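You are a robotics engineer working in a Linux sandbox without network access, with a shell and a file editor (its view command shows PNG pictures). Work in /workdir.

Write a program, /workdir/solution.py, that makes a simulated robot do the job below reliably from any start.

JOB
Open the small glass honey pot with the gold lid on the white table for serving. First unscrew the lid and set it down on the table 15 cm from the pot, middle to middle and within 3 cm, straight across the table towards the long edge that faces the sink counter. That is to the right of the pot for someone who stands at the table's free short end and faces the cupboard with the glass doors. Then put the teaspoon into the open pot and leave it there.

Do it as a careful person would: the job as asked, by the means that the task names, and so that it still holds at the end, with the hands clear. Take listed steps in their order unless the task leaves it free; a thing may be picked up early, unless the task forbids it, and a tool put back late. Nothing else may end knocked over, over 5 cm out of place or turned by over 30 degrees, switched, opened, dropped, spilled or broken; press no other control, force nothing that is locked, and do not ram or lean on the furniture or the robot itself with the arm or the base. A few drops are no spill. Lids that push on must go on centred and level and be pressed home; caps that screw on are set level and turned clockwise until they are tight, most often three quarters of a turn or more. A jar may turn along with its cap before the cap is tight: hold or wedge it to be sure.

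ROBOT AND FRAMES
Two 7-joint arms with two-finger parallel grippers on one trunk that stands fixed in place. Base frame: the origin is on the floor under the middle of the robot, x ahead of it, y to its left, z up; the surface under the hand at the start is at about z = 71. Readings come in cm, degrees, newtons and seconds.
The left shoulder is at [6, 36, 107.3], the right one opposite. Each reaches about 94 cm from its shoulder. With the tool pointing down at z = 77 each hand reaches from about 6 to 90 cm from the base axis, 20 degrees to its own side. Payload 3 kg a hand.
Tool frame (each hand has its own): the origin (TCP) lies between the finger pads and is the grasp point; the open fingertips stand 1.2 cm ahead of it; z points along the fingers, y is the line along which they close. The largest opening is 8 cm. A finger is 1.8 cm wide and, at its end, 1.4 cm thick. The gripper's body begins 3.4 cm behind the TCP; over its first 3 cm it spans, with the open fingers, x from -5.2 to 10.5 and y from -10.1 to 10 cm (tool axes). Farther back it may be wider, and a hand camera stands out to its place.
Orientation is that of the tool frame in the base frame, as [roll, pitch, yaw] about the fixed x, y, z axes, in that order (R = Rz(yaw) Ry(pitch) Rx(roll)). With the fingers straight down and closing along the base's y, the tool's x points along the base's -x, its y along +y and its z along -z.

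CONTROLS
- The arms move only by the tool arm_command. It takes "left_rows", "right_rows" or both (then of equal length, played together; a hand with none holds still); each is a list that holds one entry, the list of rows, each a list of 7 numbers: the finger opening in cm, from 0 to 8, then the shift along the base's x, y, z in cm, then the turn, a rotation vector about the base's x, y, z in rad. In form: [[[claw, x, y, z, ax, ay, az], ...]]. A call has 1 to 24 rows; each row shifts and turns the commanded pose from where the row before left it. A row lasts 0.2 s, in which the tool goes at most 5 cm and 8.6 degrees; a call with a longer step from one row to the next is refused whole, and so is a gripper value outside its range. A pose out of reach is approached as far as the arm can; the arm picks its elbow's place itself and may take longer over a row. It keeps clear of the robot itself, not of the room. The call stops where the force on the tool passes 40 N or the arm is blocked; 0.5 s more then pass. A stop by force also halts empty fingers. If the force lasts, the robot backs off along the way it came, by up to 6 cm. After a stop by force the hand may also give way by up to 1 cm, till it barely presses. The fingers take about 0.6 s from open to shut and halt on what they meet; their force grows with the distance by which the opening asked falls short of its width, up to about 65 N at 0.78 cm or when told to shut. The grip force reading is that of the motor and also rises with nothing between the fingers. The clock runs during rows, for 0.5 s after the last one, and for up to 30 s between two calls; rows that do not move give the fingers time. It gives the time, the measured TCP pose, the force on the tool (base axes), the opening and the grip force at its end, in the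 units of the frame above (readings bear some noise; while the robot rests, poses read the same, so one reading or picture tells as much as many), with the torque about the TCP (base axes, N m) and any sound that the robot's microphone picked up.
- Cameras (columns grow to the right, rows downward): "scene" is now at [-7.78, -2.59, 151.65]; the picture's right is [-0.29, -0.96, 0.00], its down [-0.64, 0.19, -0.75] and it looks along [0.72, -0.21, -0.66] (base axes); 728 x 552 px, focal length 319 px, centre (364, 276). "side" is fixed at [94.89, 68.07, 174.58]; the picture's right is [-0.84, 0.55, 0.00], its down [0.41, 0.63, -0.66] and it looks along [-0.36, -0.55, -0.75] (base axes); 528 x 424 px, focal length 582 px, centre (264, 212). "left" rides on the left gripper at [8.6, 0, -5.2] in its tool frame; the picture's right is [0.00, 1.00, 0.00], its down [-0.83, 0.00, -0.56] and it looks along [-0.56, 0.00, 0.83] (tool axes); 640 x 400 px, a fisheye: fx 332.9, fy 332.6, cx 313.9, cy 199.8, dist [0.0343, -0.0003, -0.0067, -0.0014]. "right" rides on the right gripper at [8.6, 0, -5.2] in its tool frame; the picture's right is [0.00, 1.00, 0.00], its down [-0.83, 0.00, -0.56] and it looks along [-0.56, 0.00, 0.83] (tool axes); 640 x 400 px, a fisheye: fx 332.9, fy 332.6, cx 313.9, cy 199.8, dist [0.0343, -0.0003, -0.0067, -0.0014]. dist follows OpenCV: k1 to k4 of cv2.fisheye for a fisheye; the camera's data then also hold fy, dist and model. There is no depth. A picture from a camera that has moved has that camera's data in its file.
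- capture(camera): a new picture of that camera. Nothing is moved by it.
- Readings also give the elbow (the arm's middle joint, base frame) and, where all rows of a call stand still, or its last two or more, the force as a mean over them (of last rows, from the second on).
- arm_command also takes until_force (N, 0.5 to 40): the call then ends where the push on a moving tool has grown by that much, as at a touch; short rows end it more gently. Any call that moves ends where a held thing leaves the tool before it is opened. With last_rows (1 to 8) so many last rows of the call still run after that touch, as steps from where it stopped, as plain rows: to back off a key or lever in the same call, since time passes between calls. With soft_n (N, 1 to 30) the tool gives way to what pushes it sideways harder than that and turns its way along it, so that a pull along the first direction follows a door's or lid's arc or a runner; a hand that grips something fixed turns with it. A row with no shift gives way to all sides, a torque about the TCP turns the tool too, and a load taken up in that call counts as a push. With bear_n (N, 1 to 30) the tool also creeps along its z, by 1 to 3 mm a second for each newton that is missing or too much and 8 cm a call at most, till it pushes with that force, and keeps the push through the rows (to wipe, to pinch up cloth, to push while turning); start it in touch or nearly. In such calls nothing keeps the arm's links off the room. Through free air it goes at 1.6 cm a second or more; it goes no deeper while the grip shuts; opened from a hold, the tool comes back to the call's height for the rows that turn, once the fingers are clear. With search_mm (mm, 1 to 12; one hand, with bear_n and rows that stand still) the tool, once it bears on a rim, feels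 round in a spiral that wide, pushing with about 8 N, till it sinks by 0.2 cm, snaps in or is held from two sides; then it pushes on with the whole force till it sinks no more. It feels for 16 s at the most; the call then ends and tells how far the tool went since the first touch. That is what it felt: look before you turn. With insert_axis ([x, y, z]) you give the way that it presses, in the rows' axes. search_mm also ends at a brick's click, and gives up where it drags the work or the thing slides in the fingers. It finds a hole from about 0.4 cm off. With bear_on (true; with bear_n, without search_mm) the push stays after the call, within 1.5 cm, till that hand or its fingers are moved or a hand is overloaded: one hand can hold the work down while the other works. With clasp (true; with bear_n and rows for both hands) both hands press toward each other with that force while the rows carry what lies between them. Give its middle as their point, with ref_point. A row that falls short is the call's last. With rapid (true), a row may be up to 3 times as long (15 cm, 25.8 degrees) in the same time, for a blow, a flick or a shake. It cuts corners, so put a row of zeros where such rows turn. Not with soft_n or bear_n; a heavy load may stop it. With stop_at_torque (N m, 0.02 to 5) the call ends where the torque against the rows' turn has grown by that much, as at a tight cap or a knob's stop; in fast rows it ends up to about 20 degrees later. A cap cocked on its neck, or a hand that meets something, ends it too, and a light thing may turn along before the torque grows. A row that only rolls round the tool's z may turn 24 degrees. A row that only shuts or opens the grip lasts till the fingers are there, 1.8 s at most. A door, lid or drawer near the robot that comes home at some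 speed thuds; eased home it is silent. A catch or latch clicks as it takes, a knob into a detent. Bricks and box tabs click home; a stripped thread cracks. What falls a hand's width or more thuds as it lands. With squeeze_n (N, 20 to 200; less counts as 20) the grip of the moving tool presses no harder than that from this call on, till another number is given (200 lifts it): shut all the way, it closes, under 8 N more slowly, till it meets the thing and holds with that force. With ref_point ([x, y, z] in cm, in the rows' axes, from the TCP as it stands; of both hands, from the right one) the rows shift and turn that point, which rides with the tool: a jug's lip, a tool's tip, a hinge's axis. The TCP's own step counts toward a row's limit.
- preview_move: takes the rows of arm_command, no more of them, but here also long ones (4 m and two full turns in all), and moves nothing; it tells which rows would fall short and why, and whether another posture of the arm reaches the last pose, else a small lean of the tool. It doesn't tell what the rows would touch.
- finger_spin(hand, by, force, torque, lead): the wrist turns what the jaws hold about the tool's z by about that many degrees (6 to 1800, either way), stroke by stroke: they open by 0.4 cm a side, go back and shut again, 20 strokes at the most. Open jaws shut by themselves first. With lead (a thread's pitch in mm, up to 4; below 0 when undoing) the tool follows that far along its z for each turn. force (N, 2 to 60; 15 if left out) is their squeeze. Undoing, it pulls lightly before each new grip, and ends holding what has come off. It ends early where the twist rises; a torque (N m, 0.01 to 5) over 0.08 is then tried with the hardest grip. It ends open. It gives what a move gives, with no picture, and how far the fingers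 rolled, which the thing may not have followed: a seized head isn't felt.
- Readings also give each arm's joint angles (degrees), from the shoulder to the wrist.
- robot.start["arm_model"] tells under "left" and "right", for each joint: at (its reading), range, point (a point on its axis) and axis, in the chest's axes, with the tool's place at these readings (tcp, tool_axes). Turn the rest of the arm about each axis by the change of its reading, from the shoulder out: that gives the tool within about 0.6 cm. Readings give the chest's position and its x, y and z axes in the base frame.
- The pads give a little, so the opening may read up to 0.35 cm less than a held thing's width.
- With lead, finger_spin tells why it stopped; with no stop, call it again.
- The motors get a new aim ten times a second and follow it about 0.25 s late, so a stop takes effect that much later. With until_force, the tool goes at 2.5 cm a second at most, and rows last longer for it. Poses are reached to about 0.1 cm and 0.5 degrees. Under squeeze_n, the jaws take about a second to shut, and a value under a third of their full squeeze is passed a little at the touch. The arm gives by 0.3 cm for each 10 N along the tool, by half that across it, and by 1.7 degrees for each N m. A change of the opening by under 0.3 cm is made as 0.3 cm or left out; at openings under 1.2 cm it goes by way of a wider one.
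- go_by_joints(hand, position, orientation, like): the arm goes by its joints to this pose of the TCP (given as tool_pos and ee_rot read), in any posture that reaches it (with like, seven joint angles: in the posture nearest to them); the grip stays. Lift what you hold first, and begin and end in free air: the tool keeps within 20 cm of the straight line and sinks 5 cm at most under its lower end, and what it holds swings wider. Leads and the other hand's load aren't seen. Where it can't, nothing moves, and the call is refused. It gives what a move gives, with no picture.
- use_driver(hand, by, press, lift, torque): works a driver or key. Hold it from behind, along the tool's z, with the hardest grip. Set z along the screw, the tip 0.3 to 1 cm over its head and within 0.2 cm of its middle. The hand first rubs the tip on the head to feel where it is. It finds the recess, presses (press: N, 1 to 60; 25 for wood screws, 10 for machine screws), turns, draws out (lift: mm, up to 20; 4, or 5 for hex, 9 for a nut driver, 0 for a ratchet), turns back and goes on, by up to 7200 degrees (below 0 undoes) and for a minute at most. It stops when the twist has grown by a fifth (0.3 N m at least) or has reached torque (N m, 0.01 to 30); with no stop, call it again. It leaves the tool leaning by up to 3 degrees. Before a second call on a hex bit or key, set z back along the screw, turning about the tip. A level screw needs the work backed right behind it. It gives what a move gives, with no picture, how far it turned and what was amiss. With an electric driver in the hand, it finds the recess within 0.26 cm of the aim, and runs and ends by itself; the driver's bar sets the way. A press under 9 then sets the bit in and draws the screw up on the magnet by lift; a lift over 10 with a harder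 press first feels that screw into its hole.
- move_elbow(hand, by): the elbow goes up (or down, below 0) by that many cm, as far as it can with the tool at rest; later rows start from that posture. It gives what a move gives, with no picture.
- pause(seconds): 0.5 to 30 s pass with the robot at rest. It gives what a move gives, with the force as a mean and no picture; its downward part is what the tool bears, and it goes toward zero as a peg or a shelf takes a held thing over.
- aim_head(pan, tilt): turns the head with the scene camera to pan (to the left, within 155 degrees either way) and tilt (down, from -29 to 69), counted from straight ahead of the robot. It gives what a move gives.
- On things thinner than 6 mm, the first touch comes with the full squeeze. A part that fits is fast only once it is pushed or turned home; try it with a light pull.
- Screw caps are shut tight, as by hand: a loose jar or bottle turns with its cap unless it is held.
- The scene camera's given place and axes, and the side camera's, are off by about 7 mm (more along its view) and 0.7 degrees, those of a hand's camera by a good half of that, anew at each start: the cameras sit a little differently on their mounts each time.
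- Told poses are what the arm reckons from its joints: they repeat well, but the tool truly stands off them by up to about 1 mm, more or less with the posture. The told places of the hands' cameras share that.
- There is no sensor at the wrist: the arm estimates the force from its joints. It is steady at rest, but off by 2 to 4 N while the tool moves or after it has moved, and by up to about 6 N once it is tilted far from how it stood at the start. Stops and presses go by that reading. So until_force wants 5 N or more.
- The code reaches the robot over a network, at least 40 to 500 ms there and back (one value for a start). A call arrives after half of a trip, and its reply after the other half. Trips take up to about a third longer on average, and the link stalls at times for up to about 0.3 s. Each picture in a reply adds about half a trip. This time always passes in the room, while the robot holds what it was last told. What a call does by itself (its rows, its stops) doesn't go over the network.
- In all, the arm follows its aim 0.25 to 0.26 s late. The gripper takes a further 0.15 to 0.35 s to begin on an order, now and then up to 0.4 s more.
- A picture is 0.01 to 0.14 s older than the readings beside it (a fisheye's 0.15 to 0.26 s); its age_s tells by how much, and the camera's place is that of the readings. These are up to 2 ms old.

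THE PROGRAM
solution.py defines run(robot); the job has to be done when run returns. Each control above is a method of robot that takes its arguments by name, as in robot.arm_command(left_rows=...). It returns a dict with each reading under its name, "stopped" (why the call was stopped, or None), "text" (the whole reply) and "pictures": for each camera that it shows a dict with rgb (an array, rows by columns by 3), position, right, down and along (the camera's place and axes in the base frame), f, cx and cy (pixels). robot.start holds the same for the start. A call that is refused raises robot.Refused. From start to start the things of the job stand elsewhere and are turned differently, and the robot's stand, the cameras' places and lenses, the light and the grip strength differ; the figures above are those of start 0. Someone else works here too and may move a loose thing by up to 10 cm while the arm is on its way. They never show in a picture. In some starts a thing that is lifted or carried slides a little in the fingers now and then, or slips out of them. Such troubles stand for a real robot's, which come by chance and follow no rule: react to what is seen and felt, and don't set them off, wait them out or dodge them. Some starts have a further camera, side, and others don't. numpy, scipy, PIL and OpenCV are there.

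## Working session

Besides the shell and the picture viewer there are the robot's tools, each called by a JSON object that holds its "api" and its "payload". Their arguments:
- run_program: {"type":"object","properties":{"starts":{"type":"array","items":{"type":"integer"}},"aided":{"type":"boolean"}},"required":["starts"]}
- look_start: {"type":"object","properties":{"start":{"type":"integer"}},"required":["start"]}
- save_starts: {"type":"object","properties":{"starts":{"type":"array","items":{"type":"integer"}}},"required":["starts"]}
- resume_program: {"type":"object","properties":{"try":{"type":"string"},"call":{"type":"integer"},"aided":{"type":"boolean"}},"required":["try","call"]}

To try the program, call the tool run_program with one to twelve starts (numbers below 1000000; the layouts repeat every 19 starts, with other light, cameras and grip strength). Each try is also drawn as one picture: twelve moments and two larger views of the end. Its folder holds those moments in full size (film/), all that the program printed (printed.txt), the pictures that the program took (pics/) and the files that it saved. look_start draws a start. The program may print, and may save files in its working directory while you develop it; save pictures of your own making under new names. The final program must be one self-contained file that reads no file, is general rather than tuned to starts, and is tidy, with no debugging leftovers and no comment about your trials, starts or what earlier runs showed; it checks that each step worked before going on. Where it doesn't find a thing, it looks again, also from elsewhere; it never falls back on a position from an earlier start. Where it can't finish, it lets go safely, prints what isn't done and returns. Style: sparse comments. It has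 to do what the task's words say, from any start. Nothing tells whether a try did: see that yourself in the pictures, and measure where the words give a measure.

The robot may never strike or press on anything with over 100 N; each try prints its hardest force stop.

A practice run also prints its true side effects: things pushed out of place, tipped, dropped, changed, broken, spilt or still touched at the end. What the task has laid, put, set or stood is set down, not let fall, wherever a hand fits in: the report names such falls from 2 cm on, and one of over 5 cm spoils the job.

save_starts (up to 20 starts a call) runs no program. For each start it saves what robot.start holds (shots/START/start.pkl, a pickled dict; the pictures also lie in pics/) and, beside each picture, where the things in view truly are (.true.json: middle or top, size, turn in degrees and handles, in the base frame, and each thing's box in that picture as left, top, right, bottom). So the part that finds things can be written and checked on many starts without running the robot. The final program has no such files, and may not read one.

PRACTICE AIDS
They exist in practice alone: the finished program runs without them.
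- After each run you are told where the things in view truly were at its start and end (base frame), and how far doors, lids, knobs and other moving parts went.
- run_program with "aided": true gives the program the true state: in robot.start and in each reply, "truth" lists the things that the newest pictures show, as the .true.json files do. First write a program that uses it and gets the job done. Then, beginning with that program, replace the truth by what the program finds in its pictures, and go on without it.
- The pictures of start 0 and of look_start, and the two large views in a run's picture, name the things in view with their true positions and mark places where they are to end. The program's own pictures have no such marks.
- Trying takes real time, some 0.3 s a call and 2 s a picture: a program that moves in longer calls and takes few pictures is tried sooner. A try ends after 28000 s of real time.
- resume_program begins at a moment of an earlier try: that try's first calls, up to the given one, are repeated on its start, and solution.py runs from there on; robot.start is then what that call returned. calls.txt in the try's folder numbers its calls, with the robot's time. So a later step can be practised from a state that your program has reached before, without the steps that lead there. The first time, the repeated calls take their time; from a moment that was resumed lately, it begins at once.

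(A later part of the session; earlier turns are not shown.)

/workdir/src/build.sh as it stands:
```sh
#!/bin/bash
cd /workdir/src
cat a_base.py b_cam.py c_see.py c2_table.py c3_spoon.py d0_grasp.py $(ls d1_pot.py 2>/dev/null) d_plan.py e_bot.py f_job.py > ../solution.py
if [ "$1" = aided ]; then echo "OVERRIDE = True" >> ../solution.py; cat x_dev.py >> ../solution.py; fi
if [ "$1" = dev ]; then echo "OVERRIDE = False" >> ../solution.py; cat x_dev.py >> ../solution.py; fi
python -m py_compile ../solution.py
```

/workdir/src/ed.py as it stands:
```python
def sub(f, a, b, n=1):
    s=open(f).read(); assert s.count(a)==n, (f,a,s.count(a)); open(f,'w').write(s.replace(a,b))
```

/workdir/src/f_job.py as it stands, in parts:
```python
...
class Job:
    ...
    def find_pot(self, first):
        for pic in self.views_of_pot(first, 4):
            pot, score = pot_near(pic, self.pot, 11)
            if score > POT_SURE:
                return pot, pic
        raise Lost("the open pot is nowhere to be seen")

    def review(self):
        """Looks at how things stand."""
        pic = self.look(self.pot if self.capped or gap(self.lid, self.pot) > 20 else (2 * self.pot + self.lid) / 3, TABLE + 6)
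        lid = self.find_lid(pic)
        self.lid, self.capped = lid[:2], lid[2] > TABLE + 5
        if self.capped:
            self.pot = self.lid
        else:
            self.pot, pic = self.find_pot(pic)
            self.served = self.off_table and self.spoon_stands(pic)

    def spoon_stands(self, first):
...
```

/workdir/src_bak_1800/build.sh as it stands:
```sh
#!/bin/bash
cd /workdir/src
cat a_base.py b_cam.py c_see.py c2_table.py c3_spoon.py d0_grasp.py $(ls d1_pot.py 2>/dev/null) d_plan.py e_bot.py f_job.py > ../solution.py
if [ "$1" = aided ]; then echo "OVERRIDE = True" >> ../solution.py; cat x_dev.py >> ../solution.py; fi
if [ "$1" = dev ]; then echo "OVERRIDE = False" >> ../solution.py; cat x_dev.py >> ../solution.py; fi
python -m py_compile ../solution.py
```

```bash
cd /workdir/src && cat a_base.py d0_grasp.py d_plan.py
```

```text
"""Opens the honey pot, sets its lid down beside it and stands the teaspoon in it."""
import math
from collections import Counter, namedtuple
from contextlib import suppress

import cv2
import numpy as np
from scipy import ndimage
from scipy.optimize import least_squares
from scipy.spatial.distance import cdist
from scipy.spatial.transform import Rotation as Rot

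SIDES = ("left", "right")
OTHER = {"left": "right", "right": "left"}
UP = np.array([0.0, 0.0, 1.0])

TABLE = 71.0
POT_R, POT_H, POT_FLOOR, RIM_R = 3.5, 9.6, 0.4, 2.55
LID_R, LID_H, LID_TOP, LID_AWAY = 2.87, 1.36, 9.9, 15.0


def unit(v):
    v = np.asarray(v, float)
    return v / np.linalg.norm(v, axis=-1, keepdims=True)


def heading(degrees):
    a = np.radians(degrees)
    return np.stack([np.cos(a), np.sin(a), 0 * a], -1)


def bearing(v):
    v = np.asarray(v, float)
    return np.degrees(np.arctan2(v[..., 1], v[..., 0]))


def wrap(degrees):
    return (degrees + 180) % 360 - 180


def gap(a, b):
    return np.linalg.norm(np.asarray(a, float)[..., :2] - np.asarray(b, float)[..., :2], axis=-1)


def pose(xy, z, azimuth, lean=0.0):
    """x, y, z of the TCP, the azimuth of the hand's camera side, and the lean of the
    fingers from straight down towards that side. The jaws close level."""
    xy = np.asarray(xy, float)
    return np.stack(np.broadcast_arrays(xy[..., 0], xy[..., 1], z, azimuth, lean), -1).astype(float)


def axes_of(poses):
    side, lean = heading(poses[..., 3]), np.radians(poses[..., 4:])
    return np.stack([side * np.cos(lean) + UP * np.sin(lean), heading(poses[..., 3] - 90), side * np.sin(lean) - UP * np.cos(lean)], -1)


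def moved(poses, shift):
    shift = np.asarray(shift, float)
    return poses + np.concatenate([shift, 0 * shift[..., :2]], -1)


def ridden(xy, before, after):
    """Where a point ends that rides along with something which goes from one x, y, yaw to another."""
    turn = after[2] - before[2]
    return after[:2] + (xy - before[:2]) @ heading(np.array([turn, turn + 90]))[:, :2]


def choices(*options):
    """Every combination of the options, one flat array each."""
    return [a.ravel() for a in np.meshgrid(*options, indexing="ij")]


REST = {"left": pose((40, 44), 106, 180), "right": pose((40, -44), 106, 180)}


class Arm:
    def __init__(self, start, side):
        model = start["arm_model"][side]
        axes = np.array(start["chest axes"], float).T
        origin = np.array(start["chest position"], float)
        self.q0 = np.radians(model["at"])
        self.low, self.high = np.radians(model["range"]).T
        self.point = np.array(model["point"], float) @ axes.T + origin
        self.axis = unit(np.array(model["axis"], float) @ axes.T)
        self.tcp = axes @ np.array(model["tcp"], float) + origin
        self.R0 = Rot.from_matrix(axes @ np.array(model["tool_axes"], float).T).as_matrix()
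        self.K = np.array([np.cross(np.eye(3), a) for a in self.axis])
        self.shoulder = self.point[0]
        self.point[6] += self.axis[6] * ((self.point[5] - self.point[6]) @ self.axis[6])
        self.rest = self.ik(REST[side][:3], axes_of(REST[side]), np.radians([[0, -20, 0, 140, 0, 55, 0]]), 30)[0][0]

    def fk(self, q):
        """For rows of joint angles: the TCP, the tool's axes, the joints' points and their axes."""
        d = np.atleast_2d(q) - self.q0
        R, t = np.tile(np.eye(3), (len(d), 1, 1)), np.zeros((len(d), 3))
        points, axes = np.empty((2, len(d), 7, 3))
        for j, K in enumerate(self.K):
            points[:, j], axes[:, j] = R @ self.point[j] + t, R @ self.axis[j]
            R = R @ (np.eye(3) + np.sin(d[:, j, None, None]) * K + (1 - np.cos(d[:, j, None, None])) * (K @ K))
            t = points[:, j] - R @ self.point[j]
        return R @ self.tcp + t, R @ self.R0, points, axes

    def ik(self, p, R, q, steps):
        """Damped least squares from the seeds q. The last joint is left unlimited."""
        low, high = self.low + 0.07, self.high - 0.07
        low[3], low[6], high[6] = math.radians(33), -99, 99
        for step in range(steps + 1):
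            P, Q, points, axes = self.fk(q)
            error = np.concatenate([(p - P) / 30, Rot.from_matrix(R @ Q.transpose(0, 2, 1)).as_rotvec()], 1)
            if step == steps:
                return q, np.linalg.norm(error, axis=1) < 0.01
            J = np.concatenate([np.cross(axes, P[:, None] - points) / 30, axes], 2)
            dq = (J @ np.linalg.solve(J.transpose(0, 2, 1) @ J + 0.003 * np.eye(6), error[..., None]))[..., 0]
            q = np.clip(q + dq * np.minimum(1, 0.5 / (np.abs(dq).max(1, keepdims=True) + 1e-9)), low, high)


HOLD_Z, HOLD_LEAN, HOLD_SHORT, STROKE = TABLE + 5.5, 86.0, 0.3, 60.0
HANDLE, TAKE_LEAN = -4.1, 35.0


def tip_drop(lean):
    """How far the fingertips' lowest corner lies under the TCP."""
    return 1.2 * np.cos(np.radians(lean)) + 0.9 * np.abs(np.sin(np.radians(lean)))


def spoon_grasp(spoon, u, turn, lean):
    """The pose with the fingertips on the table, on both sides of the lying spoon at u along it."""
    azimuth = spoon[..., 2] + turn
    back = 1.2 * np.sin(np.radians(lean)) - 0.9 * np.cos(np.radians(lean)) * np.sign(lean)
    xy = spoon[..., :2] + (np.asarray(u)[..., None] * heading(spoon[..., 2]) - np.asarray(back)[..., None] * heading(azimuth))[..., :2]
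    return pose(xy, TABLE + tip_drop(lean), azimuth, lean)


def spoon_opening(u, skew):
    return 2.6 + 2.2 * (u > 2) + 2.2 * np.tan(np.radians(np.abs(skew)))


def held_point(points, slide=0.0, droop=0.0):
    """Points of the spoon in the tool's axes when it is held by the handle, and has slid out and drooped so much."""
    points, angle = np.asarray(points, float), np.radians(TAKE_LEAN + np.asarray(droop))
    u, v, h = points[..., 0] - HANDLE + slide, points[..., 1], points[..., 2]
    return np.stack(np.broadcast_arrays(-0.9 + u * np.cos(angle) + h * np.sin(angle), -v, 1.2 + u * np.sin(angle) - h * np.cos(angle)), -1)


# Spheres (x, y, z, radius) in the tool's axes: slab, motor, camera and its strut, flange and its tabs.
HAND = np.array([[x, y, z, 2.0] for x, z in ((0, -5.5), (-0.8, -8.3), (0.8, -8.3)) for y in np.linspace(-8.3, 8.3, 7)]
                + [[-3.4, 0, -6.3, 1.9], [9.2, 0, -6.7, 2.1], [5.5, 0, -8.5, 1.3]]
                + [[0, 0, -13, 4.5], [0, 0, -17.5, 4.5], [0, -6, -12.4, 3.1], [0, 6, -12.4, 3.1]])
# From the middle of the wrist: x towards the elbow or the hand, y towards the side on which the forearm bulges.
FOREARM = np.array([[38, 0, 0, 6.5], [30, 0, 0, 6], [22, 0, 0, 5.8], [14, 2, 0, 5], [7, 1, 0, 4.5],
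                    [13, 6.5, 0, 3.8], [6.5, 8, 0, 4.2], [0, 7.5, 0, 5.3]])
WRIST = np.array([[0, -1, 0, 5.6], [4.4, 0, 0, 5.3], [8.8, 0, 0, 4.6], [8.8, 0, -4.5, 4.2]])
CLUTTER_TOP, STAGE_Z, USABLE = TABLE + 13, TABLE + 30, 20.0
Plan = namedtuple("Plan", "cost side path joints index")
Load = namedtuple("Load", "name width level turns lifts spheres")
LID = Load("lid", 2 * LID_R, 0.25, [-45, 0, 45], [2.0, 12.0], [[x, 0, 0.6, 1.5] for x in (-1.4, 1.4)])
NECK = Load("pot", 5.3, 8.5, [0], [1.5], [[0, 0, z, POT_R] for z in (3.5, 7)])


def fingers(opening):
    y = np.asarray(opening, float)[..., None] / 2
    y = np.array([-1, 1] * 2) * (y + [0.7, 0.7, 1.4, 1.4])
    return np.stack(np.broadcast_arrays(0.0, y, [0.4, 0.4, -2, -2], [0.9, 0.9, 1.3, 1.3]), -1)


def joined(*parts):
    lead = np.broadcast_shapes(*[np.shape(part)[:-2] for part in parts])
    return np.concatenate([np.broadcast_to(part, lead + np.shape(part)[-2:]) for part in parts], -2)


def placed(spheres, p, R):
    centres = p[..., None, :] + spheres[..., :3] @ np.swapaxes(R, -1, -2)
    return np.concatenate([centres, np.broadcast_to(spheres[..., 3:], centres.shape[:-1] + (1,))], -1)


def links(arm, q):
    """Spheres for the forearm and the wrist at these joint angles."""
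    _, R, points, axes = arm.fk(q.reshape(-1, 7))
    wrist, z = points[:, 4], R[..., 2]
    out = unit(points[:, 6] - wrist)
    bulge = np.cross(z, out) * np.sign(arm.shoulder[1])
    back = axes[:, 4] * np.sign((axes[:, 4] * (points[:, 3] - wrist)).sum(1, keepdims=True))
    spheres = joined(placed(FOREARM, wrist, np.stack([back, bulge, z], -1)), placed(WRIST, wrist, np.stack([out, bulge, z], -1)))
    return spheres.reshape(*q.shape[:-1], -1, 4)


def body(arm, q):
    return joined(links(arm, q), placed(HAND, *arm.fk(q)[:2])[0])


def finely(paths, step=5.0, turn=20.0):
    parts = [paths[..., :1, :]]
    for k in range(paths.shape[-2] - 1):
        a, b = paths[..., k:k + 1, :], paths[..., k + 1:k + 2, :]
        n = math.ceil(max(np.linalg.norm((b - a)[..., :3], axis=-1).max() / step, np.linalg.norm((b - a)[..., 3:], axis=-1).max() / turn, 1))
        parts.append(a + (b - a) * np.arange(1, n + 1)[:, None] / n)
    return np.concatenate(parts, -2)


def staging(poses):
    """Poses above the given ones that are high and near enough to swing to and from."""
    return pose(poses[..., :2] * np.minimum(1, 74 / gap(poses, (0, 0)))[..., None], STAGE_Z, poses[..., 3], poses[..., 4])


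def staged(*keys):
    keys = np.broadcast_arrays(*keys)
    return np.stack([staging(keys[0]), *keys], -2)


def crowding(clearance, wanted):
    return 3 * np.clip(1 - clearance / wanted, 0, 1) ** 2 + 20 * (clearance < 0.1) + 5 * np.maximum(-clearance, 0)


def beside(across, above):
    """Distance from an upright prism, given those from its side and from its top."""
    return np.hypot(np.maximum(across, 0), np.maximum(above, 0)) + np.minimum(np.maximum(across, above), 0)


def varied(plans, count, kind):
    """The usable plans, at most so many of each kind."""
    seen, kept = Counter(), []
    for plan in plans:
        seen[kind(plan)] += 1
        if seen[kind(plan)] <= count and plan.cost < USABLE:
            kept.append(plan)
    return kept


def pot_shape(pot):
    return [(*pot[:2], POT_R, TABLE + LID_TOP)]


def lid_shape(lid):
    return [(*lid[:2], LID_R, TABLE + LID_H)]


def spoon_shape(spoon):
    return [(*(spoon[:2] + u * heading(spoon[2])[:2]), r, TABLE + h)
            for u, r, h in ((-6, 0.9, 0.3), (-3.5, 0.9, 0.5), (-1, 0.9, 0.9), (1.5, 0.9, 1.3), (3.8, 1.5, 1.4), (5.6, 1.5, 1.4))]


class Planner:
    def __init__(self, arms, table, grid, taken):
        self.arms, self.table, self.grid = arms, table, grid
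        self.free = (ndimage.distance_transform_edt(~taken) if taken.any() else np.full(taken.shape, 200.0)) * grid.cell - 2.5

    def room(self, pts):
        """How far points are from the clutter, seen from above."""
        i = np.clip(np.rint((pts[..., :2] - self.grid.low) / self.grid.cell).astype(int), 0, np.array(self.free.shape) - 1)
        return self.free[i[..., 0], i[..., 1]]

    def nearness(self, spheres, things, tcp):
        """Cost of passing the clutter and the things; one that the TCP is right over is being worked on."""
        z, radius = spheres[..., 2], spheres[..., 3]
        cost = crowding((beside(self.room(spheres), z - CLUTTER_TOP) - radius).min((1, 2)) + 1, 4)
        clear = np.full(len(spheres), 99.0)
        for x, y, r, top in things:
            d = (beside(np.hypot(spheres[..., 0] - x, spheres[..., 1] - y) - r, z - top) - radius).min(2)
            clear = np.minimum(clear, np.where((gap(tcp, (x, y)) < 2) & (top > TABLE + 5), 99, d).min(1))
        return cost + crowding(clear, 2.5)

    def plans(self, paths, cost, things, front, sides=SIDES, other=None, most=250):
        """The paths (n, key poses, 5) that an arm can follow, best first. front: spheres for the
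        fingers and what they hold. other: spheres of the other arm, if it isn't at rest."""
        fine = finely(paths, 6.0, 25.0)
        p, R = fine[..., :3], axes_of(fine)
        front = np.broadcast_to(front, (len(paths),) + front.shape[-2:])
        found = []
        for side in sides:
            arm, z = self.arms[side], R[..., 2]
            out = p - 20.7 * z - arm.shoulder
            along = (out * z).sum(-1)
            stretch = np.hypot(along, np.linalg.norm(out - along[..., None] * z, axis=-1) - 8.8).max(1)
            rough = cost + (np.maximum(stretch - 66, 0) / 3) ** 2
            keep = np.flatnonzero(stretch < 71.5)
            keep = keep[np.argsort(rough[keep])[:20 * most]]
            if not len(keep):
                continue
            spheres = placed(joined(HAND, front[keep])[:, None], p[keep], R[keep])
            lowest = (spheres[..., :len(HAND), 2] - spheres[..., :len(HAND), 3]).min((1, 2))
            extra = self.nearness(spheres, things, p[keep]) + 50 * (lowest < TABLE + 0.2)
            them = body(self.arms[OTHER[side]], self.arms[OTHER[side]].rest) if other is None else other
            order = np.argsort(rough[keep] + extra)[:5 * most]
            for batch in np.split(order, np.arange(most, len(order), most)):
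                n = keep[batch]
                if batch[0] != order[0] and rough[n[0]] + extra[batch[0]] > min([USABLE] + [plan.cost - 1 for plan in found]):
                    break
                strain, joints = self.follow(arm, p[n], R[n])
                forearm = links(arm, joints)
                total = cost[n] + extra[batch] + strain + self.nearness(forearm, things, p[n] + 99)
                total += crowding((forearm[..., 2] - forearm[..., 3]).min((1, 2)) - TABLE, 2)
                for i in np.flatnonzero(total < 60):
                    mine = joined(spheres[batch[i]], forearm[i]).reshape(-1, 4)
                    apart = (cdist(mine[:, :3], them[:, :3]) - mine[:, 3:] - them[:, 3]).min()
                    found.append(Plan(total[i] + crowding(apart, 2.5), side, paths[n[i]], joints[i], n[i]))
        return sorted(found, key=lambda plan: plan.cost)

    @staticmethod
    def follow(arm, p, R):
        """Tracks each path with three postures of the wrist and keeps the one with the least strain."""
        n, count = p.shape[:2]
        q = np.radians(np.tile([[0, 25, 0, 105, 0, 55, 0], [0, 40, 0, 100, 130, 55, 0], [0, 40, 0, 100, -130, 55, 0]], (n, 1)))
        p, R = np.repeat(p, 3, 0), np.repeat(R, 3, 0)
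        q[:, 0] = arm.axis[0, 2] * np.radians(bearing(p[:, 0] - 20 * R[:, 0, :, 2] - arm.shoulder))
        Q = arm.fk(q)[1]
        q[:, 6] = np.sign(arm.axis[6] @ arm.R0[:, 2]) * np.radians(bearing(np.einsum("nij,ni->nj", Q, R[:, 0, :, 0])))
        track, fine = [], np.ones(3 * n, bool)
        for k in range(count):
            q, there = arm.ik(p[:, k], R[:, k], q, 3 if k else 14)
            fine &= there
            track.append(q)
        track = np.stack(track, 1)
        middle = (track[..., 6].max(1) + track[..., 6].min(1) - arm.low[6] - arm.high[6]) / 2
        track[..., 6] -= 2 * np.pi * np.rint(middle / (2 * np.pi))[:, None]
        margin = np.degrees(np.minimum(track - arm.low, arm.high - track).min(1))
        low, high = np.degrees(track.min(1)), np.degrees(np.abs(track).max(1))
        strain = ((np.maximum(20 - margin, 0) / 10) ** 2).sum(1) + (np.maximum(48 - low[:, 3], 0) / 8) ** 2
        strain += (np.maximum(15 - low[:, 5], 0) / 20) ** 2 + (high[:, 2] / 40) ** 2
        strain += 99 * (~fine | (margin.min(1) < 3) | (np.abs(np.diff(track, axis=1)).max((1, 2)) > 1))
        best = 3 * np.arange(n) + strain.reshape(n, 3).argmin(1)
        return strain[best], track[best]

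    def spots(self, near, things, space, step=5.0):
        """Places on the table with so much space around them, nearest first."""
        xy = Grid((35, -45), (95, 45), step).xy.reshape(-1, 2)
        clear = np.min([self.table.margin(xy), self.room(xy)] + [gap(xy, t) - t[2] for t in things], 0)
        xy = xy[clear > space]
        return xy[np.argsort(gap(xy, near))]

    def looking(self, point, z, things, earlier, aslant):
        """Plans that aim a hand's camera at a point, from above or aslant, away from where earlier pictures were taken."""
        azimuth, k = choices(np.arange(0, 360, 30.0), range(3))
        back, up = np.array([[27, 21], [24, 24], [20, 27]] if aslant else [[5, 27], [12, 27], [20, 27]])[k].T
        eye = pose(point + back[:, None] * heading(azimuth)[:, :2], z + up, azimuth, 26 - np.degrees(np.arctan2(back, up)))
        cost = 0.95 * k + np.abs(azimuth - 180) / 200 + sum(np.maximum(22 - gap(eye, pic["position"]), 0) / 3 for pic in earlier)
        return self.plans(staged(moved(eye, -axes_of(eye) @ [8.6, 0, -5.2])), cost, things, fingers(8))

    def opening(self, pot, goal, things):
        """Plans for the hand that holds the pot, where it stands or nearer, and the one that takes the lid off."""
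        spots = self.spots(pot, things, 8)
        spots = spots[np.max([gap(spots, arm.shoulder) for arm in self.arms.values()], 0) < 76]
        pairs = []
        for work in [pot[:2], *spots[:40]]:
            way = gap(work, pot)
            if way and pairs and min(pair[0] for pair in pairs) < 4.5 + 0.12 * way:
                break
            first, turn = choices(np.arange(-120, 121, 15.0), np.arange(-60, 61, 15.0) if way else [0.0])
            at = lambda xy, back, z, azimuth: pose(xy - back * heading(azimuth)[:, :2], z, azimuth, HOLD_LEAN)
            paths = staged(at(pot[:2], 12, TABLE + 18, first), at(pot[:2], 9, HOLD_Z, first), at(pot[:2], HOLD_SHORT, HOLD_Z, first),
                           at(work, HOLD_SHORT, HOLD_Z, first + turn))
            front = joined(fingers(8), [[x, 0, HOLD_SHORT, POT_R] for x in (-4, 2)])
            tried = {}
            for hold in self.plans(paths, np.abs(turn) / 60 + (1.5 + 0.12 * way if way else 0), things, front, most=80):
                if hold.cost < 25 and len(tried) < 8 and tried.setdefault((hold.side, hold.path[-1, 3]), hold) is hold:
                    pairs += [(hold.cost + top.cost, hold, top) for top in self.unscrewing(hold, work, goal, things)[:1]]
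        return sorted(pairs, key=lambda pair: pair[0])

    def unscrewing(self, hold, work, goal, things):
        ring = work + 14 * heading(np.arange(0, 360, 30))[:, :2]
        spots = np.concatenate([[goal[:2]], ring[(self.table.margin(ring) > 8) & (self.room(ring) > 6)]])
        way = finely(hold.path[2:], 2.0)
        swept = placed(joined(HAND, fingers(8), [[-4, 0, 0, POT_R]]), way[:, :3], axes_of(way)).reshape(-1, 4)
        clear = (beside(cdist(spots, swept[:, :2]) - LID_R, swept[:, 2] - TABLE - LID_H) - swept[:, 3]).min(1)
        for thing in things:
            clear = np.minimum(clear, gap(spots, thing) - thing[2] - LID_R)
        i, begin, lean, turn = choices(np.arange(len(spots)), [-45, -30, -15], [-25, 30], [-60, 0, 60])
        azimuth = hold.path[-1, 3] + 180 * (lean > 0) + begin
        top, end = TABLE + LID_TOP + 0.2, azimuth + STROKE
        paths = staged(pose(work, top + 7, azimuth, lean), pose(work, top, azimuth, lean), pose(work, top, end, lean),
                       pose(work, top + 4, end, lean), pose(spots[i], top + 3, end + turn, lean),
                       pose(spots[i], TABLE + LID_H + 0.2, end + turn, lean))
        cost = 1.5 * (i > 0) + crowding(clear[i], 2.5) + np.abs(turn) / 200
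        return self.plans(paths, cost, things + pot_shape(work), joined(fingers(7), LID.spheres), [OTHER[hold.side]],
                          body(self.arms[hold.side], hold.joints[-1]), 60)

    def carrying(self, load, start, end, things):
        """Plans that take a round thing from above and set it down elsewhere."""
        azimuth, lean, turn, height = choices(np.arange(0, 360, 15.0), [-20, 0, 20, 35], load.turns, load.lifts)
        z = TABLE + load.level + tip_drop(lean)
        paths = staged(pose(start, z + 10, azimuth, lean), pose(start, z, azimuth, lean), pose(start, z + height, azimuth, lean),
                       pose(end, z + height, azimuth + turn, lean), pose(end, z, azimuth + turn, lean))
        cost = np.abs(turn) / 200 + height / 8 + np.abs(lean - 15) / 60
        return self.plans(paths, cost, things, joined(fingers(8), load.spheres))

    def exposure(self, paths):
        """For how long these paths hold the spoon where it could bounce off the table or into the clutter."""
        fine = finely(paths)
        middle, ahead = (fine[..., :3] + axes_of(fine) @ held_point([u, 0, 1]) for u in (0, 1))
        height = middle[..., 2] - TABLE
        landings = np.array([middle, middle - 0.9 * height[..., None] * (ahead - middle)])
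        space = np.minimum(self.table.margin(landings), self.room(landings) + 5).min(0)
        steps = np.diff(fine, axis=1)
        seconds = np.maximum(np.linalg.norm(steps[..., :3], axis=-1) / 15, np.linalg.norm(steps[..., 3:], axis=-1) / 35)
        return ((np.clip(1 - space / (5 + 0.6 * height), 0, 2) ** 2 + height / 200)[:, 1:] * seconds).sum(1)

    def standing(self, spoons, pot, things, before=None):
        """Plans that take a lying spoon by the handle, carry it low, turn it upright and lower it into the pot.
        before: the cost of getting each of many spoons to lie there; these are planned more roughly."""
        rough = before is not None
        ring = pot[:2] + 15 * heading(np.arange(0, 360, 45))[:, :2]
        i, turn, k, onward, skew = choices(np.arange(len(spoons)), np.arange(-240, 241, 30.0 if rough else 15.0),
                                           [-1] if rough else np.arange(-1, 8), [0.5] if rough else [0.1, 0.5], [0] if rough else [-10, 0, 10])
        take = spoon_grasp(spoons[i], HANDLE, skew, TAKE_LEAN)
        end = pose(pot, 0, take[:, 3] + turn, TAKE_LEAN - 90)
        end = moved(end, np.append(pot[:2], TABLE + POT_FLOOR + 2) - end[:, :3] - axes_of(end) @ held_point([5, 0, 0.9]))
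        low = pose(np.where(k[:, None] < 0, take[:, :2], ring[k]), take[:, 2] + 3, take[:, 3] + 0.4 * turn * (k >= 0), TAKE_LEAN)
        via = pose(low[:, :2] + onward[:, None] * (end - low)[:, :2], TABLE + 19, (low[:, 3] + end[:, 3]) / 2, TAKE_LEAN - 45)
        paths = staged(moved(take, UP * 9), take, moved(take, UP * 3), low, via, moved(end, UP * (POT_H + 2)), end)
        cost = np.abs(turn) / 200 + np.abs(skew) / 6 + gap(low, take) / 50 + 2.5 * self.exposure(paths[:, 3:7])
        front = joined(fingers(2.6), [[*held_point([u, 0, 1]), r] for u, r in ((-6, 0.6), (0, 0.6), (3.5, 1.3), (5.8, 1.3))])
        return [plan._replace(index=i[plan.index]) for plan in self.plans(paths, cost + (before[i] if rough else 0), things, front, most=500)]

    def shifting(self, spoon, pot, things):
        """Plans that lay the spoon down where it can be taken by the handle, with the cost of that."""
        spots = self.spots(spoon, things, 8, 6.0)
        spots = spots[(np.min([gap(spots, arm.shoulder) for arm in self.arms.values()], 0) < 82) & (self.table.margin(spots) > 10)][:16]
        i, yaw = choices(np.arange(len(spots)), np.arange(0, 360, 30.0))
        targets = np.column_stack([spots[i], yaw])
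        later = self.standing(targets, pot, things, gap(targets, spoon) / 15) if len(targets) else []
        later = varied(varied(later, 1, lambda plan: plan.index), 6, lambda plan: yaw[plan.index])[:48]
        u, facing, skew, lean = choices([-5.6, HANDLE, -1.5, 0.8, 4.5], [0, 180], [-45, -30, -15, 0, 15, 30, 45], [-20, 0, 20, 35, 48])
        takes = spoon_grasp(spoon, u, facing + skew, lean)
        axis = spoon[2] + skew
        lying = np.array([-6.3, -3, 0, 3.5, 5.8]) - u[:, None]
        # The held spoon may droop to either side of the fingers.
        held = (spoon[:2] + u[:, None] * heading(spoon[2])[:2])[:, None] + lying[..., None] * heading(axis)[:, None, :2]
        held = (np.concatenate([held, TABLE + 1 - 0.4 * np.abs(lying[..., None])], -1) - takes[:, None, :3]) @ axes_of(takes)
        front = joined(fingers(spoon_opening(u, skew)), np.concatenate([held, np.ones_like(held[..., :1])], -1))
        effort = (skew / 28) ** 2 + 1.0 * (u > 3) + 1.0 * (u < -5) + 0.4 * (u < -3)
        grasps = self.plans(staged(moved(takes, UP * 9), takes), effort, things, front, most=200)
        grasps = varied(grasps, 3, lambda plan: (plan.side, facing[plan.index], skew[plan.index]))[:24]
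        if not grasps or not later:
            return []
        routes = np.array([[0, 2.2], [-9, 2.2], [9, 2.2], [-16, 2.2], [16, 2.2], [0, 12], [0, 15], [0, 18]])
        g, t, spin, route = choices([plan.index for plan in grasps], np.arange(len(later)), [0, 1], np.arange(len(routes)))
        aside, height = routes[route].T
        target = targets[[plan.index for plan in later]][t]
        turn = (target[:, 2] - axis[g]) % 360 - 360 * spin
        put = spoon_grasp(target, u[g], facing[g], lean[g])
        put[:, 3] = takes[g, 3] + turn
        middle = (takes[g, :2] + put[:, :2]) / 2 + aside[:, None] * heading(bearing(put - takes[g]) + 90)[:, :2]
        via = pose(middle, takes[g, 2] + height, takes[g, 3] + turn / 5, lean[g])
        lift = UP * height[:, None]
        paths = staged(moved(takes[g], UP * 9), takes[g], moved(takes[g], lift), via, moved(put, lift), put)
        cost = 1.5 + effort[g] + np.array([plan.cost for plan in later])[t] + np.abs(turn) / 150 + height / 6 + np.abs(aside) / 20
        cost += np.clip(1 - self.table.margin(middle) / 10, 0, 3) ** 2 * 4
        return self.plans(paths, cost, things, front[g], most=400)

    def dragging(self, spoon, things):
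        """Plans that press the shut fingers on an end of the spoon and slide it to where a hand gets at it more easily."""
        def hindrance(xy):
            space = np.min([self.room(xy)] + [gap(xy, thing) - thing[2] for thing in things if thing[3] > TABLE + 5], 0)
            reach = np.min([gap(xy, arm.shoulder) for arm in self.arms.values()], 0)
            return np.maximum(13 - space, 0) / 2 + np.maximum(reach - 72, 0) / 2 + np.maximum(8 - self.table.margin(xy), 0)

        u, way, turn, lean = choices([-5.3, 4.3], np.arange(-100, 101, 25.0), np.arange(0, 360, 15.0), [-20, 0, 20, 35, 48])
        point = spoon[:2] + u[:, None] * heading(spoon[2])[:2]
        slide = 10 * np.sign(u)[:, None] * heading(spoon[2] + way)
        gain = hindrance(point) - hindrance(point + slide[:, :2])
        press = spoon_grasp(spoon, u, turn, lean)
        cost = 14 - np.minimum(gain, 4) + 99 * (gain < 1) + np.abs(way) / 100 + np.sin(np.radians(turn)) ** 2 + 0.5 * (u > 0)
        return self.plans(staged(moved(press, UP * 9), press, moved(press, slide)), cost, things, fingers(0))
```

```bash
cd /workdir/src && cat e_bot.py x_dev.py x_resume.py lg.sh ed.py; tail -5 ../solution.py
```

```text
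SURVEY = {"left": pose((48, 17), 112, 180, -6), "right": pose((48, -17), 112, 180, -6)}


class Hitch(Exception):
    """A step did not go as planned."""


class Lost(Hitch):
    """A thing was looked for everywhere and not found."""


class Bot:
    """Moves the hands through poses and takes pictures with their mounting errors removed."""

    def __init__(self, robot):
        self.robot, self.now = robot, dict(robot.start)
        self.arms = {side: Arm(robot.start, side) for side in SIDES}
        self.claw = {side: min(8.0, float(self.read(side, "gripper_width"))) for side in SIDES}
        self.aim = dict(REST)
        self.shots = {side: [(robot.start["pictures"][side], *self.frame(side))] for side in SIDES}
        self.mount = {side: np.zeros(6) for side in SIDES}
        self.trail = {side: [] for side in SIDES}
        self.busy = set(SIDES)

    def call(self, name, **args):
        try:
            reply = getattr(self.robot, name)(**args)
        except self.robot.Refused as refusal:
            raise Hitch(f"{name} was refused: {refusal}") from refusal
        self.now.update(reply)
        return reply

    def read(self, side, name):
        return np.array(self.now[f"{side}_{name}"], float)

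    def frame(self, side):
        return self.read(side, "tool_pos"), Rot.from_euler("xyz", self.read(side, "ee_rot"), degrees=True).as_matrix()

    def place(self, side):
        p, R = self.frame(side)
        azimuth = self.aim[side][3] + wrap(bearing(R[:, 1]) + 90 - self.aim[side][3])
        return pose(p, p[2], azimuth, math.degrees(math.atan2(R[2, 0], -R[2, 2])))

    def holds(self, side):
        return self.read(side, "gripper_width") > 0.06

    def picture(self, side):
        pic = self.call("capture", camera=side)["pictures"][side]
        if self.claw[side] == 8 and len(self.shots[side]) < 4:
            self.shots[side].append((pic, *self.frame(side)))
            error = mount_error(self.shots[side])
            self.mount[side] = self.mount[side] if error is None else error
        return shifted(pic, *self.frame(side), self.mount[side])

    def rows(self, side, keys, step, turn, braced=False):
        way = finely(np.array([self.aim[side] if braced else self.place(side), *keys]), step, turn)
        R = axes_of(way)
        R[0] = R[0] if braced else self.frame(side)[1]
        turns = Rot.from_matrix(R[1:] @ R[:-1].transpose(0, 2, 1)).as_rotvec()
        return np.column_stack([np.full(len(turns), self.claw[side]), np.diff(way[:, :3], axis=0), turns]).tolist()

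    def play(self, side, rows, **options):
        for i in range(0, len(rows), 24):
            stopped = self.call("arm_command", **{side + "_rows": [rows[i:i + 24]]}, **options)["stopped"]
            if stopped:
                return stopped

    def go(self, side, *keys, step=3.0, turn=7.0, braced=False, **options):
        """braced: the hand is under load, so the rows start from its last aim, not from where it is."""
        stopped = self.play(side, self.rows(side, keys, step, turn, braced), **options)
        self.aim[side] = keys[-1]
        miss = np.abs(self.place(side) - keys[-1])
        if stopped or (miss > [1, 1, 1, 6, 6]).any():
            raise Hitch(stopped or f"the {side} hand fell short")

    def carry(self, side, *keys, **options):
        """Like go, for a hand that holds something; it keeps the way back."""
        for key in keys:
            self.go(side, key, **options)
            self.trail[side].append(key)
            if not self.holds(side):
                raise Hitch(f"the {side} hand has lost its hold")

    def land(self, side, key, slack=0.3):
        """Lowers the hand until it touches at about this pose; tells how far above the pose it stopped."""
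        self.go(side, moved(key, UP * (slack + 1)), step=2.0)
        for _ in range(3):
            self.play(side, self.rows(side, [moved(key, -UP * 0.6)], 0.12, 2.0), until_force=6)
            self.aim[side] = self.place(side)
            if self.aim[side][2] < key[2] + slack:
                break
        return self.aim[side][2] - key[2]

    def grip(self, side, opening):
        if opening != self.claw[side]:
            self.claw[side] = float(opening)
            self.play(side, [[self.claw[side], 0, 0, 0, 0, 0, 0]])
        self.aim[side] = self.place(side)
        self.trail[side] = [] if opening else [self.aim[side]]
        return self.read(side, "gripper_width")

    def swing(self, side, key, joints):
        angles = Rot.from_matrix(axes_of(key)).as_euler("xyz", degrees=True)
        try:
            stopped = self.call("go_by_joints", hand=side, position=key[:3].tolist(), orientation=angles.tolist(),
                                like=np.degrees(joints).tolist())["stopped"]
        except Hitch:
            return False
        self.aim[side] = key
        self.busy.add(side)
        return not stopped

    def can_follow(self, side, keys):
        rows = self.rows(side, keys, 15.0, 30.0)[:24]
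        return "every row is in reach" in self.call("preview_move", **{side + "_rows": [rows]})["text"]

    def let_go(self, side):
        self.grip(side, min(8.0, self.read(side, "gripper_width") + 1.8))

    def put_back(self, side):
        """Takes what the hand holds back along its way to where it was gripped."""
        trail = self.trail[side]
        if self.holds(side) and np.abs(self.place(side) - trail[0])[:3].max() > 0.6:
            with suppress(Hitch):
                self.go(side, *trail[:0:-1], moved(trail[0], UP * 0.4), step=1.5)
            self.play(side, self.rows(side, trail[:1], 0.2, 4.0), until_force=8)
        self.let_go(side)

    def withdraw(self, side):
        """Backs the hand away from whatever it stands at, and raises it."""
        here = self.place(side)
        if here[2] < STAGE_Z - 3:
            back = -axes_of(here)[:, 2]
            away = moved(here, back * 9 if here[4] > 70 else back * 2 if here[4] < -30 else UP * 2)
            above = pose(away, max(away[2], TABLE + 18), *away[3:])
            self.play(side, self.rows(side, [away], 1.5, 7.0))
            self.play(side, self.rows(side, [above, staging(above)], 4.0, 7.0))


import pickle, time
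np.set_printoptions(precision=2, suppress=True, linewidth=220)
LOG = open("log.txt", "w")
DATA = []
TRUTH = {}
def log(*a):
    print(*a, file=LOG); LOG.flush()
_print = print
def print(*a, **k):
    if "file" not in k: _print("PRINT", *a, file=LOG)
    _print(*a, **k) 
def true(name):
    t = TRUTH.get(name)
    return None if t is None else np.array([*t["centre"], t["yaw"], t["tilt"]])
N = [0]
_call = Bot.call
def call(self, name, **args):
    r = _call(self, name, **args); N[0] += 1
    for t in r.get("truth", []):
        if "centre" in t: TRUTH[t["name"]] = t
    side = args.get("hand") or ("left" if "left_rows" in args else "right" if "right_rows" in args else args.get("camera"))
    msg = f"{N[0]} {self.now['clock']:.0f}s {name[:5]} {side}"
    if side in SIDES and name != "capture":
        rows = args.get(side + "_rows")
        msg += f" n{len(rows[0]) if rows else ''} {self.place(side)} w {self.read(side, 'gripper_width')} F {self.read(side, 'contact_force')} q {np.round(self.read(side, 'joint angles'))}"
    if name == "preview_move":
        msg = msg[:24] + ("" if "every row is in reach" in r["text"] else " PREVIEW " + r["text"][:400])
    if r.get("stopped"): msg += " STOP " + r["stopped"][:110]
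    for k in r:
        if "sound" in k or "hear" in k: msg += f" SOUND {r[k]}"
    log("   ", msg)
    return r
Bot.call = call
_pic = Bot.picture
def picture(self, side):
    import sys
    pic = _pic(self, side)
    names = [sys._getframe(k).f_code.co_name for k in range(1, 7)]
    pic["n"] = N[0]
    DATA.append(dict(n=N[0], tag=[n for n in names if n not in ("wrapper", "<listcomp>", "<genexpr>")][:3], side=side, pic=pic, frame=self.frame(side), claw=self.claw[side],
                     truth={k: true(k) for k in ("honey jar", "lid", "teaspoon")}))
    return pic
Bot.picture = picture
def traced(owner, name, show=lambda r: r):
    f = getattr(owner, name) if not isinstance(owner, dict) else owner[name]
    def wrapper(*a, **k):
        t = time.process_time()
        r = f(*a, **k)
        log(f"{name} ({time.process_time() - t:.1f}s) ->", show(r))
        return r
    owner.__setitem__(name, wrapper) if isinstance(owner, dict) else setattr(owner, name, wrapper)
if OVERRIDE:
    POT_SURE = HELD_SURE = 0.5
    def pot_near(pic, guess, reach, rings=None):
        t = true("honey jar"); return t[:2], float(gap(t, guess) < reach)
    def spoon_in_pot(pic, pot):
        t = true("teaspoon"); return float(gap(t, pot) < 3 and t[2] > 74)
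    def spoon_held(pic, p, R):
        c = R.T @ (true("teaspoon")[:3] - p)
        g = lattice((3, 0.05), (50, 0.5)).reshape(-1, 2)
        d = np.linalg.norm(held_point([0, 0, 0.68], g[:, 0], g[:, 1]) - c, axis=1)
        return g[d.argmin()], float(d.min() < 1)
G = globals()
traced(G, "pot_near", lambda r: (r, true("honey jar")))
traced(G, "spoon_in_pot", lambda r: (r, true("teaspoon")))
traced(G, "spoon_held")
traced(G, "spoon_near", lambda r: (r, true("teaspoon")))
traced(G, "spoons_in", lambda r: [(round(float(s), 2), v) for s, v in r[:3]])
traced(Job, "lid_in", lambda r: (r, true("lid")))
traced(Job, "begin", lambda r: f"{r.side} cost {r.cost:.1f} {r.index} {np.round(r.path[1:], 1).tolist()}")
for n in ("opening", "unscrewing", "carrying", "shifting", "dragging"):
    if n != "unscrewing": traced(Planner, n, lambda r: [round(float(p[0]), 1) for p in r[:3]])
_go = Bot.go
def go(self, side, *keys, **k):
    pull = k.get("step") == 0.22
    T = lambda: self.read(OTHER[side], "contact_force")[2] - self.read(side, "contact_force")[2]
    t = T()
    _go(self, side, *keys, **k)
    if pull: log(f"pull {T() - t:.1f}")
Bot.go = go
_run = run
def run(robot):
    try:
        _run(robot)
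    finally:
        log("END", {k: true(k) for k in ("honey jar", "lid", "teaspoon")})
        pickle.dump(DATA, open("data.pkl", "wb"))


_run2 = run
def run(robot):
    st = robot.start
    log("start keys", list(st))
    if "left" not in st.get("pictures", {}) or "right" not in st.get("pictures", {}):
        st["pictures"] = {s: robot.capture(camera=s)["pictures"][s] for s in SIDES}
    _run2(robot)
def survey(self):
    pics = self.overview()
    lid = self.lid_in(pics)
    self.lid, self.capped, self.pot = lid[:2], lid[2] > TABLE + 5, true("honey jar")[:2]
    self.table = Table(pics, lid)
    self.home = np.array(HOME) if HOME else self.pot
    grid = Grid((20, -70), (140, 60), 0.5)
    self.planner = Planner(self.bot.arms, self.table, grid, np.zeros(grid.xy.shape[:2], bool))
    with suppress(Hitch):
        self.find_spoon(self.likely_spoons(pics))
    self.planner = Planner(self.bot.arms, self.table, grid, clutter(pics[:2], self.table, grid, self.things()))
Job.survey = survey
#!/bin/bash
# lg.sh run pattern before after
grep -v '^spoons_in' /workdir/runs/$1/log.txt | grep -m${5:-1} -B$3 -A$4 "$2" | sed 's/np.float64//g; s/array//g; s/  */ /g; s/stopped in row//; s/the force on the tool changed.*/touch/' | cut -c1-250
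def sub(f, a, b, n=1):
    s=open(f).read(); assert s.count(a)==n, (f,a,s.count(a)); open(f,'w').write(s.replace(a,b))
    with suppress(Hitch):
        self.find_spoon(self.likely_spoons(pics))
    self.planner = Planner(self.bot.arms, self.table, grid, clutter(pics[:2], self.table, grid, self.things()))
Job.survey = survey
HOME = (72.5, 5.0)
```

```bash
cd /workdir/src && python - <<'E'
from ed import sub
sub('f_job.py', """            self.pot, pic = self.find_pot(pic)
            self.served""", """            self.pot, pic = self.find_pot(pic)
            self.home = self.pot if self.home is None else self.home
            self.served""")
E
./build.sh dev && cat x_resume.py >> ../solution.py && echo "HOME = (72.5, 5.0)" >> ../solution.py && python -m py_compile ../solution.py && sed -n 300,310p ../runs/028_start5017/calls.txt | cut -c1-200; ls ../runs | tail -8
```

```text
300 524.7 s arm_command
301 528.8 s go_by_joints
302 532.2 s go_by_joints
303 532.6 s preview_move
304 533.8 s arm_command
305 534.2 s capture
306 536.3 s arm_command
307 537.6 s arm_command
308 542.1 s go_by_joints
309 542.5 s preview_move
310 544.8 s arm_command
026_start5019
027_start5017
028_start5017
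029_start5017
030_start5017
031_start5017
032_start5017
033_start5017
```

{"api": "resume_program", "payload": {"try": "028_start5017", "call": 305, "aided": true}}

```text
start 5017: the program ran to its end; ended at 768 s after 140 calls; force stops 0; side effects: none; picture: runs/034_start5017/film.png
truly, at the start (base frame, cm): honey jar middle [69.0, 0.4, 75.8], turned -135.0 degrees; lid middle [69.0, 0.4, 80.2], turned -135.0 degrees; teaspoon middle [83.4, 13.3, 71.7], turned 81.0 degrees
truly, at the end (base frame, cm): honey jar middle [72.9, 5.2, 75.8], turned -134.0 degrees; lid middle [62.3, -5.3, 71.7], turned 102.0 degrees; work table top [126.2, -46.3, 71.0], turned -135.0 degrees; teaspoon middle [73.7, 6.7, 78.3], turned -123.0 degrees; honey jar top [72.9, 5.2, 71.4], turned -134.0 degrees
Looking again: stopped in row 1 (right hand): the held thing left the tool; the commanded pose is now the measured one
Looking again: stopped in row 2 (right hand): the held thing left the tool; the commanded pose is now the measured one
Done.
```

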